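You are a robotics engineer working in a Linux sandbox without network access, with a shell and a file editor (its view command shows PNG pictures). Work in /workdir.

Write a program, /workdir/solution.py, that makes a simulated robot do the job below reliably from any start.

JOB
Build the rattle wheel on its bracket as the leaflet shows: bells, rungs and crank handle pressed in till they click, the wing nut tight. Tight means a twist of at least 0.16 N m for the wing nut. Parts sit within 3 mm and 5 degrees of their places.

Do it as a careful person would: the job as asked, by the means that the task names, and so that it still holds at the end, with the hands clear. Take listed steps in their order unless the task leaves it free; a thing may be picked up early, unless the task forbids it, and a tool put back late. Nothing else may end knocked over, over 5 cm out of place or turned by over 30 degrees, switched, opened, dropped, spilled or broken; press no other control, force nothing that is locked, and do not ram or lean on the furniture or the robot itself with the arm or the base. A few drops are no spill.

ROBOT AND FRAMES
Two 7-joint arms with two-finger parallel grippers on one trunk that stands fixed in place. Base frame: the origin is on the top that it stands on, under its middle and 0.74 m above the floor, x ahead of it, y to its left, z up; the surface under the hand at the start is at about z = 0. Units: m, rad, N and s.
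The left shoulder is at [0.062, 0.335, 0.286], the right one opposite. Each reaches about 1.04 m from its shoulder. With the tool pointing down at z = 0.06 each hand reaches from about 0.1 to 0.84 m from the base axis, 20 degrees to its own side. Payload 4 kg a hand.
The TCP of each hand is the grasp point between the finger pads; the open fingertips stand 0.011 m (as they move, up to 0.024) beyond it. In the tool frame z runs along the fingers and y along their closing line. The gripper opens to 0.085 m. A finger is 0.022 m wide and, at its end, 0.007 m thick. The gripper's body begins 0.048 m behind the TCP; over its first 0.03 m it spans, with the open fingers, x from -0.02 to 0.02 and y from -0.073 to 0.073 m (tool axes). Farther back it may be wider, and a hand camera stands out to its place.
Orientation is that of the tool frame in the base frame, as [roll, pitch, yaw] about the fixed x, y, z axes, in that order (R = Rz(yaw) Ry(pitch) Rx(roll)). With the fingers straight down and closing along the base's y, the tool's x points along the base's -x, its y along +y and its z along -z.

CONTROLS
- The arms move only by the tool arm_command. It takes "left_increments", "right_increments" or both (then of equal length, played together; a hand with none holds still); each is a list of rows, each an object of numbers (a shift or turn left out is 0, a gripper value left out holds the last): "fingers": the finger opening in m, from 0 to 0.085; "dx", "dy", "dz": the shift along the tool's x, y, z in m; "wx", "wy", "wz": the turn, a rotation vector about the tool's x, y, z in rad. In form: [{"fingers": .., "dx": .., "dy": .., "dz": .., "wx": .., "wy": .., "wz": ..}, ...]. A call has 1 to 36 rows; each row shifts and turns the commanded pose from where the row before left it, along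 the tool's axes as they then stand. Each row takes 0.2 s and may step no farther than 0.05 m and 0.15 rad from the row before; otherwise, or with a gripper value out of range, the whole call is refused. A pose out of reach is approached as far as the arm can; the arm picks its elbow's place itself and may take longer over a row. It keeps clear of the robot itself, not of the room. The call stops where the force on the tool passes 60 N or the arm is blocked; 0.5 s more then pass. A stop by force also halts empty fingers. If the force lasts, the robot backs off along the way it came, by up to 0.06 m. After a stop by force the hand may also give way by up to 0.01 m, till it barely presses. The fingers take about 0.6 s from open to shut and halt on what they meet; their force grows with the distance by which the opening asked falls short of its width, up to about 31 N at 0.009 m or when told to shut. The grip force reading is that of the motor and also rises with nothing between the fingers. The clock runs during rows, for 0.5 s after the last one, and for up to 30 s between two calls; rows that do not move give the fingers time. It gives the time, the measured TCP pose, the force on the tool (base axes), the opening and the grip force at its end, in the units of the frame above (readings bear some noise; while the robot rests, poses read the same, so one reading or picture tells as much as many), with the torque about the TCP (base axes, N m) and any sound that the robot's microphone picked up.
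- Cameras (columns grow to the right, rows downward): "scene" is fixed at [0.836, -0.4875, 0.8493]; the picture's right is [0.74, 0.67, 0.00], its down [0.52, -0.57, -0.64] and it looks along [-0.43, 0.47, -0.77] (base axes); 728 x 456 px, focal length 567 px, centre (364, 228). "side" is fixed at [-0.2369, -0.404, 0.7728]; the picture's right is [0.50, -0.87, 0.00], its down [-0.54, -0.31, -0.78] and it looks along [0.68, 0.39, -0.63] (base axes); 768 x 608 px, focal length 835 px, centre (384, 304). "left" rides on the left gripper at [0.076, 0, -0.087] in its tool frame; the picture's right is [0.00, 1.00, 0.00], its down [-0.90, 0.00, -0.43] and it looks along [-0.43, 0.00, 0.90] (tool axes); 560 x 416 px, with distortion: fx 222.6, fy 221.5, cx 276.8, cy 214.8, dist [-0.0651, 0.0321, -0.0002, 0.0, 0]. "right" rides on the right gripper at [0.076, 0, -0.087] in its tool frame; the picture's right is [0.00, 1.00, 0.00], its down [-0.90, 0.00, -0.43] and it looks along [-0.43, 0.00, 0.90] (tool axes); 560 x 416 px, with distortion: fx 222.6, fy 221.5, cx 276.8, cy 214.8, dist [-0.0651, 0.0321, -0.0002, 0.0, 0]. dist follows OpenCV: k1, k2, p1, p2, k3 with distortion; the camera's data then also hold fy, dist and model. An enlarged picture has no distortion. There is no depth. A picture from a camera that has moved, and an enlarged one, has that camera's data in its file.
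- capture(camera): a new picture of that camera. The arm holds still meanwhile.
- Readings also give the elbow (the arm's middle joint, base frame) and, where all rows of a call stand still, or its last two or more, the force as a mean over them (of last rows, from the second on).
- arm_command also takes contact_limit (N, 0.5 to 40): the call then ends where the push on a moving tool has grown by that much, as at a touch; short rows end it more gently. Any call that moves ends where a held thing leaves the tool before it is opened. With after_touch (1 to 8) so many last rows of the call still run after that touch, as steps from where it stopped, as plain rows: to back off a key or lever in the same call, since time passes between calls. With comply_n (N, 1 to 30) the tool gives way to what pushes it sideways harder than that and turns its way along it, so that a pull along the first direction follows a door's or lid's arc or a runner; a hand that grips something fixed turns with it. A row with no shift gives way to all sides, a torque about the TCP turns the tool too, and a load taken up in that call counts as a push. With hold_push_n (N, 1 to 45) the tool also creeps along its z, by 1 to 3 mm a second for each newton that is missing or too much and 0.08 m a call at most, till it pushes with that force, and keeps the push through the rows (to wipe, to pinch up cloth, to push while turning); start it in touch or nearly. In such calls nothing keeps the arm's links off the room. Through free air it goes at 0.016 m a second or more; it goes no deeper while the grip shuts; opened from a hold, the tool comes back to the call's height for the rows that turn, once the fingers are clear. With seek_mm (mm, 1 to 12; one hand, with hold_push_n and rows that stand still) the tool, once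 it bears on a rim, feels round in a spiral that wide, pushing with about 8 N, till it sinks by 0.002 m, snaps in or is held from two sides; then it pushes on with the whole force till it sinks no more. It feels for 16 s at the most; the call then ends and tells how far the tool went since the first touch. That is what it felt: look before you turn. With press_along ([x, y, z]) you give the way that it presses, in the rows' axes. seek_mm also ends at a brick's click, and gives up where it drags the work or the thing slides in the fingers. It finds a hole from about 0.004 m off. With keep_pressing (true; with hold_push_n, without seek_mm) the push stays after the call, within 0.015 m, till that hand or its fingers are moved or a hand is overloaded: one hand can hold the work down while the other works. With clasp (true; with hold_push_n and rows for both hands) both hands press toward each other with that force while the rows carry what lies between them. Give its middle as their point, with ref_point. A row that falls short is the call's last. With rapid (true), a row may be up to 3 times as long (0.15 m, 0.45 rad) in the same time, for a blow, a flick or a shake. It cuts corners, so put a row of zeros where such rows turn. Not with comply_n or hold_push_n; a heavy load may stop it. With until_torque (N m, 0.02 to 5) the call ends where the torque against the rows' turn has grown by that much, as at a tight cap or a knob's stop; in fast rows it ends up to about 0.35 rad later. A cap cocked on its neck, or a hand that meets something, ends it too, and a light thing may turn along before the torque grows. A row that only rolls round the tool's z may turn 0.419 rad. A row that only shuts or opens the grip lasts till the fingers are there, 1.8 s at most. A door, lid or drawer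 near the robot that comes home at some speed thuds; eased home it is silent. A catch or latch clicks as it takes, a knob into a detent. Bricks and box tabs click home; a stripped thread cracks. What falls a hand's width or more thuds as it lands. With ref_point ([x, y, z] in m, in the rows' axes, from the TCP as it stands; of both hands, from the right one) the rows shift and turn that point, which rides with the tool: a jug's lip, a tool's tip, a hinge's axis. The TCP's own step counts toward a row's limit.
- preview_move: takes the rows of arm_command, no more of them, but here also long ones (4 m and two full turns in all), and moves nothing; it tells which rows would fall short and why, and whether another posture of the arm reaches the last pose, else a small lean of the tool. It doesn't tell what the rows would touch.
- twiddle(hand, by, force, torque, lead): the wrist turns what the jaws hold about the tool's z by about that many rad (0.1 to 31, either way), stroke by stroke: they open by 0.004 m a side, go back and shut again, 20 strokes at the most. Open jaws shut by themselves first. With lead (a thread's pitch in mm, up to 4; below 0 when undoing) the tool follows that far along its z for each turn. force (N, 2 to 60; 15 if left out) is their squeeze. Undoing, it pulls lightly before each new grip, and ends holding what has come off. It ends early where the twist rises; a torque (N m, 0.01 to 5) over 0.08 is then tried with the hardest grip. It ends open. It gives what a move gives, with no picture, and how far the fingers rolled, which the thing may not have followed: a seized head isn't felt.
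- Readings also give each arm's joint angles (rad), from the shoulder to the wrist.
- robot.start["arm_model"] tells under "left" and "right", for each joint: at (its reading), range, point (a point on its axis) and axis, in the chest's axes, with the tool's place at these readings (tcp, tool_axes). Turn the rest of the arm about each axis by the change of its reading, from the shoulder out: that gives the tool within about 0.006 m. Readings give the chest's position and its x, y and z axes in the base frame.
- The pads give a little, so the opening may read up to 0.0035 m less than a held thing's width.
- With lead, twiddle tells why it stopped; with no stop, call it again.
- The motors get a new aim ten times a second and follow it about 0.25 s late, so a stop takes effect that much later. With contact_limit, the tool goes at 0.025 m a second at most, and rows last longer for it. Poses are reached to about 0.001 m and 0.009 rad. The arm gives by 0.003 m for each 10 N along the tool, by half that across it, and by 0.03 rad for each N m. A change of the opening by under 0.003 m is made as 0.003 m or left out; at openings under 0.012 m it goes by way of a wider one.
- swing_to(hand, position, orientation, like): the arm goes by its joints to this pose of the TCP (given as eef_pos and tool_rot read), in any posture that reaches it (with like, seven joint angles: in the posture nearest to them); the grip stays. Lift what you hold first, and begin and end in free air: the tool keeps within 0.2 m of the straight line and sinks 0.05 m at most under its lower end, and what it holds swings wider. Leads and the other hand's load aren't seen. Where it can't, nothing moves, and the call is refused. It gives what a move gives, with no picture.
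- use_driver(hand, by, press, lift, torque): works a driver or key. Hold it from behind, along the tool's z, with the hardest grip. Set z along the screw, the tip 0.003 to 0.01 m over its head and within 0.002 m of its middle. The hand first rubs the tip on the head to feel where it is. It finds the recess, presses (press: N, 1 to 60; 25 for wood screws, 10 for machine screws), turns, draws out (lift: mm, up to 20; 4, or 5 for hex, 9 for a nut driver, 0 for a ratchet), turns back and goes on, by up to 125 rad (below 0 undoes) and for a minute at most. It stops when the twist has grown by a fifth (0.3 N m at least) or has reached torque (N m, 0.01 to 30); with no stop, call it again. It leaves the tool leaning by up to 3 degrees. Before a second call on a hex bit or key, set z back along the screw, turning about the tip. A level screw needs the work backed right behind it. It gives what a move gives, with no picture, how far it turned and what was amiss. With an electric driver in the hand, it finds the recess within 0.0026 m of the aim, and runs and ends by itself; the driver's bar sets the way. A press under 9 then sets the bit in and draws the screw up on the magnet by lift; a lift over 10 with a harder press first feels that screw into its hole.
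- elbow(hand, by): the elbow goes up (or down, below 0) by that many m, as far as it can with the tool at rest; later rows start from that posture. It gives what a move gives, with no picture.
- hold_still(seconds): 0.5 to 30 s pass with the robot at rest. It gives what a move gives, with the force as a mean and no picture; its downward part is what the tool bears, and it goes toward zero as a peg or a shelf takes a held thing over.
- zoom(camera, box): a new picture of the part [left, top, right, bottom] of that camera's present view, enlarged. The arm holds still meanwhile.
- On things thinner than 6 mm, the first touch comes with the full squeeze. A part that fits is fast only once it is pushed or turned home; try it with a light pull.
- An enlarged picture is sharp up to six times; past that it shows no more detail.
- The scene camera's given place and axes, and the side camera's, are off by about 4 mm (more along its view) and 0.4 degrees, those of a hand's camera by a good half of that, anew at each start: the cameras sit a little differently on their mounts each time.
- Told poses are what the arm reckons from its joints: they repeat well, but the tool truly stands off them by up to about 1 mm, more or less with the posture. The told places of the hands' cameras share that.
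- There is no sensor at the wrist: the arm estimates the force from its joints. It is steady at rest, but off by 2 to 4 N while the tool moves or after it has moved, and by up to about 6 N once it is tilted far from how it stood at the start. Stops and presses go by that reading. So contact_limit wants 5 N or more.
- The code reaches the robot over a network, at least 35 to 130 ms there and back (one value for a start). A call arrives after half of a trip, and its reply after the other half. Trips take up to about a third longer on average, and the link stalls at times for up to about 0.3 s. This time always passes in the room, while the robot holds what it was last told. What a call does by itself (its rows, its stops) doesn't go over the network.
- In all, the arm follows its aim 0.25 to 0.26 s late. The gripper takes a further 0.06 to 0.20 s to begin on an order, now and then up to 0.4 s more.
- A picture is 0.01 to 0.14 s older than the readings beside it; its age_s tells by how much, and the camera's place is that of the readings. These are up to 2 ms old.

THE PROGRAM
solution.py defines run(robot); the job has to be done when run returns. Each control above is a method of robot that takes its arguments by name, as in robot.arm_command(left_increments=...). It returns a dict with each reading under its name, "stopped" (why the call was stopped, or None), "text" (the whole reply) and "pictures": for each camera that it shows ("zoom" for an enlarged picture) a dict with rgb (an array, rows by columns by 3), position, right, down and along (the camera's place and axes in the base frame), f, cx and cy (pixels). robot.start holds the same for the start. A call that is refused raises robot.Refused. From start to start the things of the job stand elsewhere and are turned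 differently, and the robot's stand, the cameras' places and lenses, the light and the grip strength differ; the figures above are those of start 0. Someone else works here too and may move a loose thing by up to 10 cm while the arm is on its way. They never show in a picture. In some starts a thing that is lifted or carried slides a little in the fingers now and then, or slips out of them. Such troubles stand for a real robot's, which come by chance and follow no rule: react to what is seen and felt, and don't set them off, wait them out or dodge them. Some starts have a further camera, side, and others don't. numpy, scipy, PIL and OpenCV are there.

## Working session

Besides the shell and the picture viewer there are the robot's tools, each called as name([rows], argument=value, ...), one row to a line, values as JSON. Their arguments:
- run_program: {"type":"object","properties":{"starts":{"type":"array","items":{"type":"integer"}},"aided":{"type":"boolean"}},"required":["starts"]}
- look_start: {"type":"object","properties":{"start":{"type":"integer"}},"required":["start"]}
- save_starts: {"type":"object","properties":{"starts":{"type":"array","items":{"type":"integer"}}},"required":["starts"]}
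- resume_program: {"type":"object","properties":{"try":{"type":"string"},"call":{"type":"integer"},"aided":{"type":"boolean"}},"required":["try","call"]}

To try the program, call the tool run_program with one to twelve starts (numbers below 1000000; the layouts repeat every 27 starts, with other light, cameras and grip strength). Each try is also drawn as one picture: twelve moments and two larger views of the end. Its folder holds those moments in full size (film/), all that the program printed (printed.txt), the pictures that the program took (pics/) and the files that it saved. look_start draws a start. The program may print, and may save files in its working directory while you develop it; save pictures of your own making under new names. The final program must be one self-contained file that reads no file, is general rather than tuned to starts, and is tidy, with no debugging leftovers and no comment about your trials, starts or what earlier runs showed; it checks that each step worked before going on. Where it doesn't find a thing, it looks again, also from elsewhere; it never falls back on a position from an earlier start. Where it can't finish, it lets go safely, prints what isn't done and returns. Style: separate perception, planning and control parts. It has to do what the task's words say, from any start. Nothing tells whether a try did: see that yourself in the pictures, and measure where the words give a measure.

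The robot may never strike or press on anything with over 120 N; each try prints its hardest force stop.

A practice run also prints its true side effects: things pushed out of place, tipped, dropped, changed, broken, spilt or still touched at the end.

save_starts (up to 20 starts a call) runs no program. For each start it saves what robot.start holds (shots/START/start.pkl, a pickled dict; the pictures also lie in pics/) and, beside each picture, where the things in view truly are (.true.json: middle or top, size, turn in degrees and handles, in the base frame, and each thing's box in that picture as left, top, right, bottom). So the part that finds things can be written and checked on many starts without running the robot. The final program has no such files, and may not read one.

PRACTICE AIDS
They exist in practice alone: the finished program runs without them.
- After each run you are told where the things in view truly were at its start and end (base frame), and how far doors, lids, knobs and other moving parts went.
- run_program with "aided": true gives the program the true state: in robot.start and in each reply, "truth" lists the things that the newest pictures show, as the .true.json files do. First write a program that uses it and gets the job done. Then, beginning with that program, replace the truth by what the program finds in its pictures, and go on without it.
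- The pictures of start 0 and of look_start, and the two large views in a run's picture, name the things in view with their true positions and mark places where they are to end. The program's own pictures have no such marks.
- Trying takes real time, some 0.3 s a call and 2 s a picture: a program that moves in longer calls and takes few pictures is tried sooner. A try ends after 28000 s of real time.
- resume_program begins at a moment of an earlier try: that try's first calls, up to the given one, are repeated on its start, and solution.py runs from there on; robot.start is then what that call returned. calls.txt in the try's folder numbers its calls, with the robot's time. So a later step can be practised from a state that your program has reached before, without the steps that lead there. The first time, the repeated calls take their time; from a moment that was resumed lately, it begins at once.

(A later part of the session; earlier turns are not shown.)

```bash
cd /workdir; wc -l src/*.py; cat src/60_control.py src/70_observer.py
```

```text
   251 src/10_geometry.py
   145 src/20_models.py
   330 src/30_perception.py
   148 src/35_search.py
    92 src/40_world.py
   400 src/50_planning.py
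   199 src/60_control.py
   350 src/70_observer.py
   147 src/80_handler.py
   430 src/90_job.py
  2492 total
# ======================================================================================
# Control: one arm with its gripper and camera
# ======================================================================================

CLICKS = ('snap', 'click')


class Setback(Exception):
    """A step did not work; it can be tried again."""


class Slipped(Setback):
    """The held part left the fingers."""


class FellShort(Setback):
    """The arm did not get where it was sent."""


class Impasse(Exception):
    """The job cannot go on."""


def zoom_box(pixel, half_height, size):
    """A box of the picture's own proportions about a pixel, moved to lie inside it."""
    size = np.array(size, float)
    half = np.clip(half_height / size[1], 1 / 12, 1 / 2) * size
    middle = np.clip(pixel, half, size - half)
    return [int(round(value)) for value in np.r_[middle - half, middle + half]]


class Arm:
    """Moves one arm by poses. `aim` follows the pose that the arm was last told; `pose` is the measured one."""

    def __init__(self, robot, side, sounds):
        self.robot, self.side, self.sounds = robot, side, sounds
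        start = robot.start
        model = start['arm_model'][side]
        self.shoulder = (np.array(start['chest position']) + model['point'][1] @ np.array(start['chest axes'])) * 1000
        self.lens = {key: start['pictures'][side][key] for key in ('f', 'cx', 'cy')}
        self.picture_size = start['pictures'][side]['rgb'].shape[1::-1]
        self.mount, self.calibrated, self.overview = CAMERA_MOUNT, False, None
        self.held, self.aim_is_sure = None, True
        self.read(start)
        self.aim = self.pose

    def read(self, reply):
        self.pose = shift(*np.array(reply[self.side + '_eef_pos']) * 1000)
        self.pose[:3, :3] = Rotation.from_euler('xyz', reply[self.side + '_tool_rot']).as_matrix()
        self.gap = reply[self.side + '_finger_gap'] * 1000
        self.force = np.array(reply[self.side + '_ft_force'], float)
        self.torque = np.array(reply[self.side + '_torque'], float)
        self.joints = np.array(reply[self.side + '_joint angles'], float)
        self.stopped = reply['stopped']
        self.sounds += [line for line in reply['text'].splitlines() if line.startswith('heard')]

    def heard(self, *words):
        return any(word in sound for sound in self.sounds for word in words)

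    def run(self, poses, gap=None, **options):
        """Plays one row for each pose. Returns whether a touch or a twist ended it early."""
        poses = list(poses)
        while poses:
            batch, poses = poses[:36], poses[36:]
            rows = []
            for before, after in zip([self.aim] + batch, batch):
                step = untwist(inverse(before) @ after) * [1e-3, 1e-3, 1e-3, 1, 1, 1]
                rows.append({key: float(value) for key, value in zip(('dx', 'dy', 'dz', 'wx', 'wy', 'wz'), step)
                             if abs(value) > 1e-7} or {'dz': 0.0})
            if gap is not None:
                rows[0]['fingers'] = min(gap, 85) / 1000
            self.read(self.robot.arm_command(**{self.side + '_increments': rows}, **options))
            self.aim = batch[-1]
            if self.stopped or 'hold_push_n' in options:
                self.aim, self.aim_is_sure = self.pose, False
            if self.held and gap is None and ('left the tool' in (self.stopped or '')
                                              or self.gap < GRIPS[self.held.shape].width / 3):
                raise Slipped(f'the {self.held.shape.name} slipped out of the fingers')
            if self.stopped:
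                if options:
                    return True
                raise Setback(f'the {self.side} arm was stopped: {self.stopped}')
        return False

    def line(self, goal, step, start=None):
        """Poses on the straight way to a goal."""
        start = self.aim if start is None else start
        turn = untwist(inverse(start) @ goal)[3:]
        count = int(max(np.linalg.norm(goal[:3, 3] - start[:3, 3]) / step, np.linalg.norm(turn) / 0.1)) + 1
        return [between(start, goal, 0.0, k / count) for k in range(1, count + 1)]

    def glide(self, poses, gap=None):
        """Runs through free air, and learns from where the arm comes to rest what it is truly told."""
        self.run(list(poses) + [poses[-1]], gap)
        miss = untwist(inverse(self.aim) @ self.pose)
        if np.linalg.norm(miss[:3]) > 12 or np.linalg.norm(miss[3:]) > 0.1:
            self.aim, self.aim_is_sure = self.pose, False
            raise FellShort(f'the {self.side} arm did not get where it was sent')
        self.aim = self.aim @ twist(miss * (0.4 if self.aim_is_sure else 1.0))
        self.aim_is_sure = True

    @property
    def askew(self):
        """Whether the elbow or the wrist has swung so far aside that a joint might run into its stop."""
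        return abs(self.joints[2]) > (1.2 if self.joints[1] > 0.1 else 0.6) or abs(self.joints[4]) > 1.9

    def swing(self, goal):
        """Goes by the joints to a pose in free air, and ends with the elbow up."""
        self.read(self.robot.swing_to(hand=self.side, position=(goal[:3, 3] / 1000).tolist(),
                                      orientation=Rotation.from_matrix(goal[:3, :3]).as_euler('xyz').tolist(),
                                      like=posture(self, goal).tolist()))
        self.aim, self.aim_is_sure = self.pose, False

    def rise_to(self, height):
        """Goes straight up to a height, as far as it can."""
        self.run(self.line(shift(z=max(0, height - self.aim[2, 3])) @ self.aim, 30))
        self.aim, self.aim_is_sure = self.pose, False

    def settle(self, goal):
        """Goes to a nearby pose, and corrects till it stands there."""
        for _ in range(2):
            self.glide(self.line(goal, 15))
            miss = untwist(inverse(goal) @ self.pose)
            if np.linalg.norm((miss[:3] + np.cross(miss[3:], (0, 0, 40)))[:2]) < 0.7:
                break

    def follow(self, way, goal, gap=None):
        """Rises to a way, follows it and comes down on the goal."""
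        stride, poses = (30 if self.held else 42), []
        if way[0][2, 3] - self.aim[2, 3] > 1:
            first = shift(z=min(16, way[0][2, 3] - self.aim[2, 3])) @ self.aim
            poses += self.line(first, 8) + self.line(way[0], 22, first) + [way[0]]
        last = poses[-1] if poses else self.aim
        for pose, following in zip(way[1:], way[2:] + [None]):
            step = None if following is None else untwist(inverse(last) @ following)
            if step is None or np.linalg.norm(step[:3]) > stride or np.linalg.norm(step[3:]) > 0.148:
                step = untwist(inverse(last) @ pose)
                fits = np.linalg.norm(step[:3]) <= stride and np.linalg.norm(step[3:]) <= 0.148
                poses += [pose] if fits else self.line(pose, stride, last)
                last = pose
        if way[-1][2, 3] - goal[2, 3] > 1:
            poses += [way[-1]] + self.line(goal, 20, way[-1])
        self.glide(poses, gap)

    def nudge(self, *offsets, step=8, **options):
        """Shifts the tool by one offset after the other, along the base's axes."""
        poses = [self.aim]
        for offset in offsets:
            poses += self.line(shift(*offset) @ poses[-1], step, poses[-1])
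        return self.run(poses[1:], **options)

    def roll(self, angle, step, **options):
        """Turns the tool about its own z."""
        count = int(abs(angle) / step) + 1
        return self.run([self.aim @ about('z', angle * k / count) for k in range(1, count + 1)], **options)

    def swivel(self, point, angle):
        """Turns the tool about the vertical through a point; returns that turn as a pose."""
        turns = [shift(*point) @ about('z', each) @ shift(*-point)
                 for each in np.linspace(0, angle, int(abs(angle) / 0.12) + 2)[1:]]
        self.run([turn @ self.aim for turn in turns + turns[-1:]])
        return turns[-1]

    def press(self, force, travel):
        """Pushes down till it clicks, the force is reached or the tool has sunk by `travel`, and eases off.

        Under load the arm creeps outward, so it goes in steps and steers back to keep the push straight.
        """
        start, before, unloaded = self.pose[:3, 3], self.aim, self.force
        inward, level = unit((self.shoulder - start) * (1, 1, 0)), np.array([1.0, 1.0, 0.0])
        for _ in range(20):
            if self.heard(*CLICKS) or self.force[2] > force - 1 or start[2] - self.pose[2, 3] > travel:
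                break
            drift = (self.pose[:3, 3] - start - 0.1 * (self.force - unloaded)) * level
            step = np.clip((force - self.force[2]) / 2.5, 1.5, 4.0)
            self.nudge(step * (0.16 * inward - (0, 0, 1)) - 0.8 * drift, (0, 0, 0))
        self.run(self.line(shift(z=self.pose[2, 3] - start[2]) @ before, 6))

    def rest(self):
        """Reads the force and the twist at rest."""
        self.read(self.robot.hold_still(seconds=0.5))

    def set_gap(self, gap):
        self.run([self.aim], gap)

    def look(self, point, size):
        """A picture of about `size` mm around a point."""
        camera = self.pose @ self.mount
        local = apply(inverse(camera), point)
        ray = local[:2] / max(local[2], 1.0)
        pixel = ray * (1 - 0.05 * min(ray @ ray, 1.0)) * self.lens['f'] + (self.lens['cx'], self.lens['cy'])
        box = zoom_box(pixel, self.lens['f'] * size / 2 / max(local[2], 1.0), self.picture_size)
        picture = self.robot.zoom(camera=self.side, box=box)['pictures']['zoom']
        return View(picture, camera, fingers(self.gap).moved(self.pose))

    def look_wide(self):
        return self.look(apply(self.pose @ self.mount, (0, 0, 300)), 1000)


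# ======================================================================================
# Looking about: the arms take their cameras where something has to be found or measured
# ======================================================================================

THREAD_START = 128.5  # the height at which the wing nut takes the thread
LEVELS = (0, 10, 16, 20, 42, 98)  # the heights of the flat tops that a part may come to lie on
SURE = 0.55  # the support from which a fix is believed
STANDING = (20, 20, 0.3, 0, 0, 0.3)
UNKNOWN_SPIN = np.arange(-30, 30, 3) * DEG

Overview = namedtuple('Overview', 'views poses')  # poses: of all things at that time


class Observer:
    """Keeps the world up to date. The first of the arms is the working one."""

    def __init__(self, robot):
        self.robot, self.world, self.sounds = robot, World(), []
        self.arms = [Arm(robot, side, self.sounds) for side in ('right', 'left')]
        self.cameras = [name for name in ('scene', 'side') if name in robot.start['pictures']]
        self.surveys = 0
        self.overviews = {}  # the last wide pictures, by what took them

    @property
    def arm(self):
        return self.arms[0]

    @property
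    def axle(self):
        return self.world.one(AXLE).pose

    def on_axle(self, height, yaw=0.0):
        return upright(*apply(self.axle, (0, 0, height)), yaw)

    # ---- getting about

    def travel(self, goal, gap=None):
        """Takes the working hand to a pose, over everything; an arm that has run into a stop is straightened first."""
        arm = self.arm
        if arm.askew and not arm.held:
            self.straighten(arm)
        try:
            self.go(arm, goal, gap)
        except FellShort:
            self.straighten(arm)
            self.go(arm, goal, gap)

    def go(self, arm, goal, gap=None):
        arm.follow(plan_way(self.world, arm, goal, arm.gap if gap is None else gap, arm.held), goal, gap)

    def straighten(self, arm):
        """Brings the arm back to its usual posture, high over everything."""
        try:
            self.go(arm, parking(arm))
        except FellShort:
            for unwind in (0, 0.4, 0.4):
                arm.roll(-unwind * arm.joints[6], 0.3)
                arm.rise_to(PARKING_HEIGHT)
            if arm.pose[2, 3] < PARKING_HEIGHT - 100:
                raise
        arm.swing(shift(50) @ parking(arm))

    def park(self, arm):
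        try:
            self.go(arm, parking(arm))
        except FellShort:
            self.straighten(arm)

    def take_arm(self, arm):
        """Makes an arm the working one."""
        if arm is not self.arm:
            self.park(self.arm)
            self.arms.reverse()
        if not arm.calibrated:
            self.calibrate()

    def stand_off(self, pose, height, back, rolls=None):
        """Goes to where the camera has a good view of the spot at a height over a pose."""
        tool = plan_stance(self.world, self.arm, pose, Grip(self.arm.gap, height), self.arm.gap, None, back, rolls)
        if tool is None:
            raise Setback('no place in reach to look from')
        self.travel(tool)

    # ---- the large things

    def fixed_views(self):
        return [View(self.robot.capture(camera=camera)['pictures'][camera]) for camera in self.cameras]

    def look_around(self):
        """New pictures of the table: with the arms out of the way, and by each hand from high up."""
        for arm in self.arms:
            arm.rise_to(PARKING_HEIGHT - 60)
            self.park(arm)
        views = self.fixed_views()
        for arm in self.arms:
            self.go(arm, lookout(arm, self.surveys - 1), 85)
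            views.append(arm.look_wide())
            self.park(arm)
        return views

    def survey(self):
        """Finds the large things, picks the arm that is nearer to them, and measures them with its camera."""
        views = self.look_around() if self.surveys else [View(self.robot.start['pictures'][c]) for c in self.cameras]
        self.surveys += 1
        self.world = World()
        missing = self.world.lay_out(views, 0.55 - 0.1 * self.surveys)
        if missing:
            raise Setback(f'the {missing.name} did not show clearly')
        self.arms.sort(key=self.awkwardness)
        self.park(self.arms[1])
        self.stand_back()
        self.calibrate()

    def awkwardness(self, arm):
        ranges = [np.linalg.norm(self.world.one(shape).pose[:2, 3] - arm.shoulder[:2])
                  for shape in (AXLE, AXLE, AXLE, HOLDER, HOLDER, HUB, COVER)]
        return sum(max(0, each - 560) + 3 * max(0, 300 - each) for each in ranges)

    def calibrate(self):
        """Learns how the camera sits on the hand from views of the holder, then measures the axle with it."""
        arm, world = self.arm, self.world
        holder_thing, sightings = world.one(HOLDER), []
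        shape, obstacles = world.assembly(holder_thing), world.obstacles()
        sense = np.sign(roll_of(arm, arm.pose)) or 1
        for roll, tilt, back in ((130, 0, 130), (60, -18, 120), (0, 30, 120), (0, 0, 100), (-60, 22, 130),
                                 (-130, 0, 110)):
            middle = apply(holder_thing.pose, (0, 0, 30))
            inward = unit((arm.shoulder - middle) * (1, 1, 0))
            stance = pointing(bearing(-inward) + sense * roll * DEG, tilt * DEG) @ shift(-15, 0, -back)
            tools = [shift(*middle + inward * nearer) @ stance for nearer in (0, 30, 60, 90)]
            tool = next((tool for tool in tools if pose_cost(arm, [tool], 85, obstacles) < 1.5), None)
            if tool is None:
                continue
            self.travel(tool, 85)
            view, screens = arm.look(middle, 260), world.screens(holder_thing)
            fix = locate(view, shape, holder_thing.pose, 25, SMALL_TURNS, UPRIGHT, screens)
            if fix.support > SURE:
                holder_thing.put(upright(*fix.pose[:2, 3], 0, yaw_of(fix.pose)))
                sightings.append((arm.pose, view.camera, fit([view], shape, fix.pose, ANY_WAY, screens, widths=(5, 3))))
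        if len(sightings) < 3:
            raise Setback('the holder did not show well enough to calibrate the camera')
        arm.mount, pose, _ = calibrate_mount(sightings)
        arm.calibrated = True
        holder_thing.put(upright(*pose[:3, 3], yaw_of(pose)))
        self.measure_bracket()
        self.measure_axle()

    def fixture_screens(self):
        return sum((thing.shape.solids.moved(thing.pose) for thing in self.world.apart_from(None)
                    if thing.shape not in (BRACKET, AXLE)), Solids())

    def measure_bracket(self):
        world = self.world
        bracket_thing, level = world.one(BRACKET), world.one(HOLDER).pose[2, 3]
        if world.one(HUB).mounted:
            return
        self.stand_off(self.axle, AXLE_TOP, 45)
        view = self.arm.look(apply(self.axle, (0, 0, 50)), 250)
        guesses = [upright(*self.axle[:2, 3], level, yaw_of(bracket_thing.pose) + flip) for flip in (0, np.pi)]
        fix = max((locate(view, BRACKET, guess, 25, SMALL_TURNS, STANDING, self.fixture_screens())
                   for guess in guesses), key=lambda each: each.support)
        if fix.support < SURE:
            raise Setback('the bracket was not where it seemed to be')
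        bracket_thing.put(fix.pose)
        world.one(AXLE).put(fix.pose)

    def measure_axle(self):
        """Finds the axle's tip from two sides."""
        arm, views = self.arm, []
        side = np.sign(roll_of(arm, arm.pose)) or 1
        for sense in (side, -side):
            self.stand_off(self.axle, AXLE_TOP, 22, np.array([90, 75, 60, 45, 30]) * DEG * sense)
            views.append(arm.look(apply(self.axle, (0, 0, AXLE_TOP - 12)), 45))
        fix = fit(views, AXLE, self.axle, (5, 5, 0.4, 0, 0, 0), self.fixture_screens(), widths=(16, 9, 5, 3))
        if fix.support > CLUTTER:
            self.world.one(AXLE).put(fix.pose)

    def overlook(self):
        """Pictures the whole work place, the hand always in the same pose, and follows what has been moved."""
        arm, world = self.arm, self.world
        if arm.overview is None:
            arm.overview = plan_overview(world, arm)
        self.travel(arm.overview, 85)
        views = [arm.look_wide()]
        for thing in map(world.one, (HOLDER, HUB, COVER)):
            if thing.mounted or thing.astray or lean_of(thing.pose) > DEG or thing.pose[2, 3] > 4:
                continue
            shape, screens = world.assembly(thing), world.screens(thing)
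            if not stands_at(views[0], shape, thing.pose, screens):
                views[1:] = views[1:] or self.fixed_views()
                thing.put(follow_on_table(views, shape, thing.pose, screens))
        if world.one(HUB).mounted:
            self.see_wheel(world.one(COVER if world.one(COVER).mounted else HUB), from_afar=True)
        self.overviews[arm.side] = Overview(views[:1], [thing.pose for thing in world.things])

    def stand_back(self):
        """Pictures the whole table with the fixed cameras, the arm always in the same posture."""
        self.straighten(self.arm)
        self.overviews['fixed'] = Overview(self.fixed_views(), [thing.pose for thing in self.world.things])

    # ---- the wheel

    def see_wheel(self, disc_thing, from_afar=False):
        """Measures the wheel by one of its discs, from where the hand is; says whether it showed.

        Only from afar does enough of it show to tell a turn by whole holes.
        """
        world, hub = self.world, self.world.one(HUB)
        view = self.arm.look(apply(disc_thing.pose, (0, 0, 15)), 135)
        shape, screens = world.assembly(disc_thing), world.screens(disc_thing)
        guess, fix = self.on_axle(SEATS[disc_thing.shape], yaw_of(disc_thing.pose)), NO_FIX
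        for turn in np.array(sorted(range(-175, 181, 5) if from_afar else range(-30, 31, 5), key=abs)) * DEG:
            if fix.support < 0.8:
                other = fit([view], shape, guess @ about('z', turn), (1, 1, 2, 0, 0, 0.3), screens)
                fix = other if other.support > fix.support + (0.02 if abs(turn) < 0.55 else 0.05) else fix
        if fix.support < SURE or abs(fix.pose[2, 3] - guess[2, 3]) > 4:
            return False
        pose = fix.pose
        if from_afar:
            pose = turn_to_riders(view, disc_thing.shape, world.riders(disc_thing), pose, screens)
        hub.put(pose @ inverse(disc_thing.pose) @ hub.pose)
        return True

    def watch_wheel(self, disc_thing):
        if not self.see_wheel(disc_thing):
            raise Setback(f'the {disc_thing.shape.name} does not show in its place')

    def watch_nut(self):
        """Measures the nut's height on the axle and the way its wings point; says whether it showed."""
        part = self.world.one(NUT)
        view, screens = self.arm.look(apply(part.pose, (0, 0, 10)), 60), self.world.screens(part)
        fix = max((fit([view], NUT, self.on_axle(height, yaw), (0.4, 0.4, 3, 0, 0, 0.3), screens, widths=(12, 7, 4, 3))
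                   for height in np.linspace(SEATS[NUT], THREAD_START, 3) for yaw in np.arange(0, 180, 15) * DEG),
                  key=lambda each: each.support)
        if fix.support > CLUTTER:
            part.put(fix.pose)
        return fix.support > CLUTTER

    # ---- loose parts

    def spot(self, part):
        """Looks at a loose part from where the hand is, and says whether it is about where it should be."""
        shape, standing = part.shape, lean_of(part.pose) < DEG
        if shape in PEGS and standing:
            return self.spot_disc(part)
        size = max(30 + 0.6 * shape.height, 2.6 * shape.radius) if standing else 1.4 * shape.height + 2 * shape.radius
        view = self.arm.look(apply(part.pose, (0, 0, shape.height * 0.6)), size)
        yaws = np.arange(-20, 21, 5) * DEG if shape is NUT and standing else (0.0,)
        turns = 0.3 * (shape is NUT) if standing else 0.03
        fix = locate(view, shape, part.pose, 5, yaws, (20, 20, 0, 0, 0, turns), self.world.screens(part))
        if fix.support > CLUTTER:
            if (part.carrier or not standing) and apart(fix.pose, part.pose) < 1.5:
                fix.pose[:3, 3] = (fix.pose[:3, 3] + part.pose[:3, 3]) / 2
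            part.put(fix.pose, part.carrier)
        return fix.support > CLUTTER

    def spot_disc(self, part):
        """As spot, for a disc; the hand goes to and fro till the pegs tell how the disc is turned."""
        arm, shape, screens = self.arm, part.shape, self.world.screens(part)
        start = arm.aim
        for aside in (None, (-40, 0, -20), (0, 35, -25), (0, -35, -25)):
            if aside:
                if not np.isfinite(pose_cost(arm, [start @ shift(*aside)], arm.gap, self.world.obstacles())):
                    continue
                self.travel(start @ shift(*aside))
            view = arm.look(apply(part.pose, (0, 0, 15)), 175)
            fix = locate(view, shape, part.pose, 28, UNKNOWN_SPIN, UPRIGHT, screens)
            if fix.support < 0.7 or not colour_fits(view, shape, fix.pose):
                return False
            pose = turn_to_pegs(view, shape, fix.pose, screens)
            if pose is not None:
                part.put(pose)
                return True
        return False

    def examine(self, shape, point):
        """Looks from several sides for a part that lies anyhow near a point. Returns its fix and the views."""
        views = []
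        for tool in plan_views(self.world, self.arm, point):
            with contextlib.suppress(FellShort):
                self.travel(tool, 85)
                views.append(self.arm.look(point, 110 + 2 * max(shape.radius, 20)))
        if len(views) < 2:
            return NO_FIX, views
        fix = find_part(views, shape, point, 50, self.world.screens())
        return fix if fix.count and colour_fits(views[0], shape, fix.pose) else NO_FIX, views

    def places_to_search(self, part):
        """Points to look for a lost part at, the likeliest first; they end in a grid that goes ever wider."""
        world, shape, last_seen = self.world, part.shape, middle_of(part.shape, part.pose)
        before = dict(self.overviews)

        def by_changes(source):
            if source not in before:
                return []
            return leads(before[source].views, self.overviews[source].views, shape, last_seen, world.screens(),
                         world.moved_since(before[source].poses))

        def over_top(point):
            return first_hit(np.r_[point[:2], 500], np.array([0, 0, -1.0]), world.screens())

        self.overlook()
        side = self.arm.side
        if shape in PEGS:
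            views = self.overviews[side].views + self.fixed_views()
            found = find_on_table(views, shape, last_seen[:2], 300, world.screens())
            yield from (middle_of(shape, pose) for score, pose in found[:1] if score > 0.3)
        else:
            yield from (middle_of(shape, pose) for pose in self.seats_taken(shape))
        if part.carrier or rests(shape, part.pose, world.screens()):
            yield last_seen
        yield from by_changes(side)
        yield over_top(last_seen)
        self.stand_back()
        yield from by_changes('fixed')
        for x, y in sorted(itertools.product(range(-3, 4), repeat=2), key=np.linalg.norm)[1:29]:
            yield over_top(last_seen + (90 * x, 90 * y, 0))

    def seats_taken(self, shape):
        """The free places for such a part on the wheel or the axle where one seems to be."""
        world = self.world
        if shape in SOCKETS:
            seats = [world.one(SOCKETS[shape][0]).pose @ socket for socket in world.free_sockets(shape)]
        else:
            seats = [self.on_axle(THREAD_START if shape is NUT else SEATS[shape])]
        view = self.arm.look(apply(self.axle, (0, 0, 70)), 170)
        return [seat for seat in seats if fit([view], shape, seat, (1, 1, 2, 0, 0, 0), world.screens()).support > 0.7]

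    def search(self, part):
        """Finds a part that is astray. The longer the search, the less clear a sight of it is asked for."""
        shape, best, visited = part.shape, (NO_FIX, []), []
        for point in self.places_to_search(part):
            if any(np.linalg.norm(point - other) < 30 for other in visited):
                continue
            visited.append(point)
            fix, views = self.examine(shape, point)
            if fix.support > 0.5 and np.linalg.norm(middle_of(shape, fix.pose) - point) > 30:
                fix, views = self.examine(shape, middle_of(shape, fix.pose))
            best = max(best, (fix, views), key=lambda each: evidence(each[0]))
            if evidence(best[0]) > 2 and best[0].support > (0.66 if shape is NUT else 0.76) - 0.008 * len(visited):
                break
        fix, views = best
        if fix.support < SURE:
            raise Impasse(f'the {shape.name} is lost')
        pose = come_to_rest(views, shape, fix.pose, self.world.screens(), LEVELS)
        part.settled = shape not in PEGS and np.linalg.norm(middle_of(shape, pose) - middle_of(shape, part.pose)) < 4
        part.put(pose)
        part.astray = False
```

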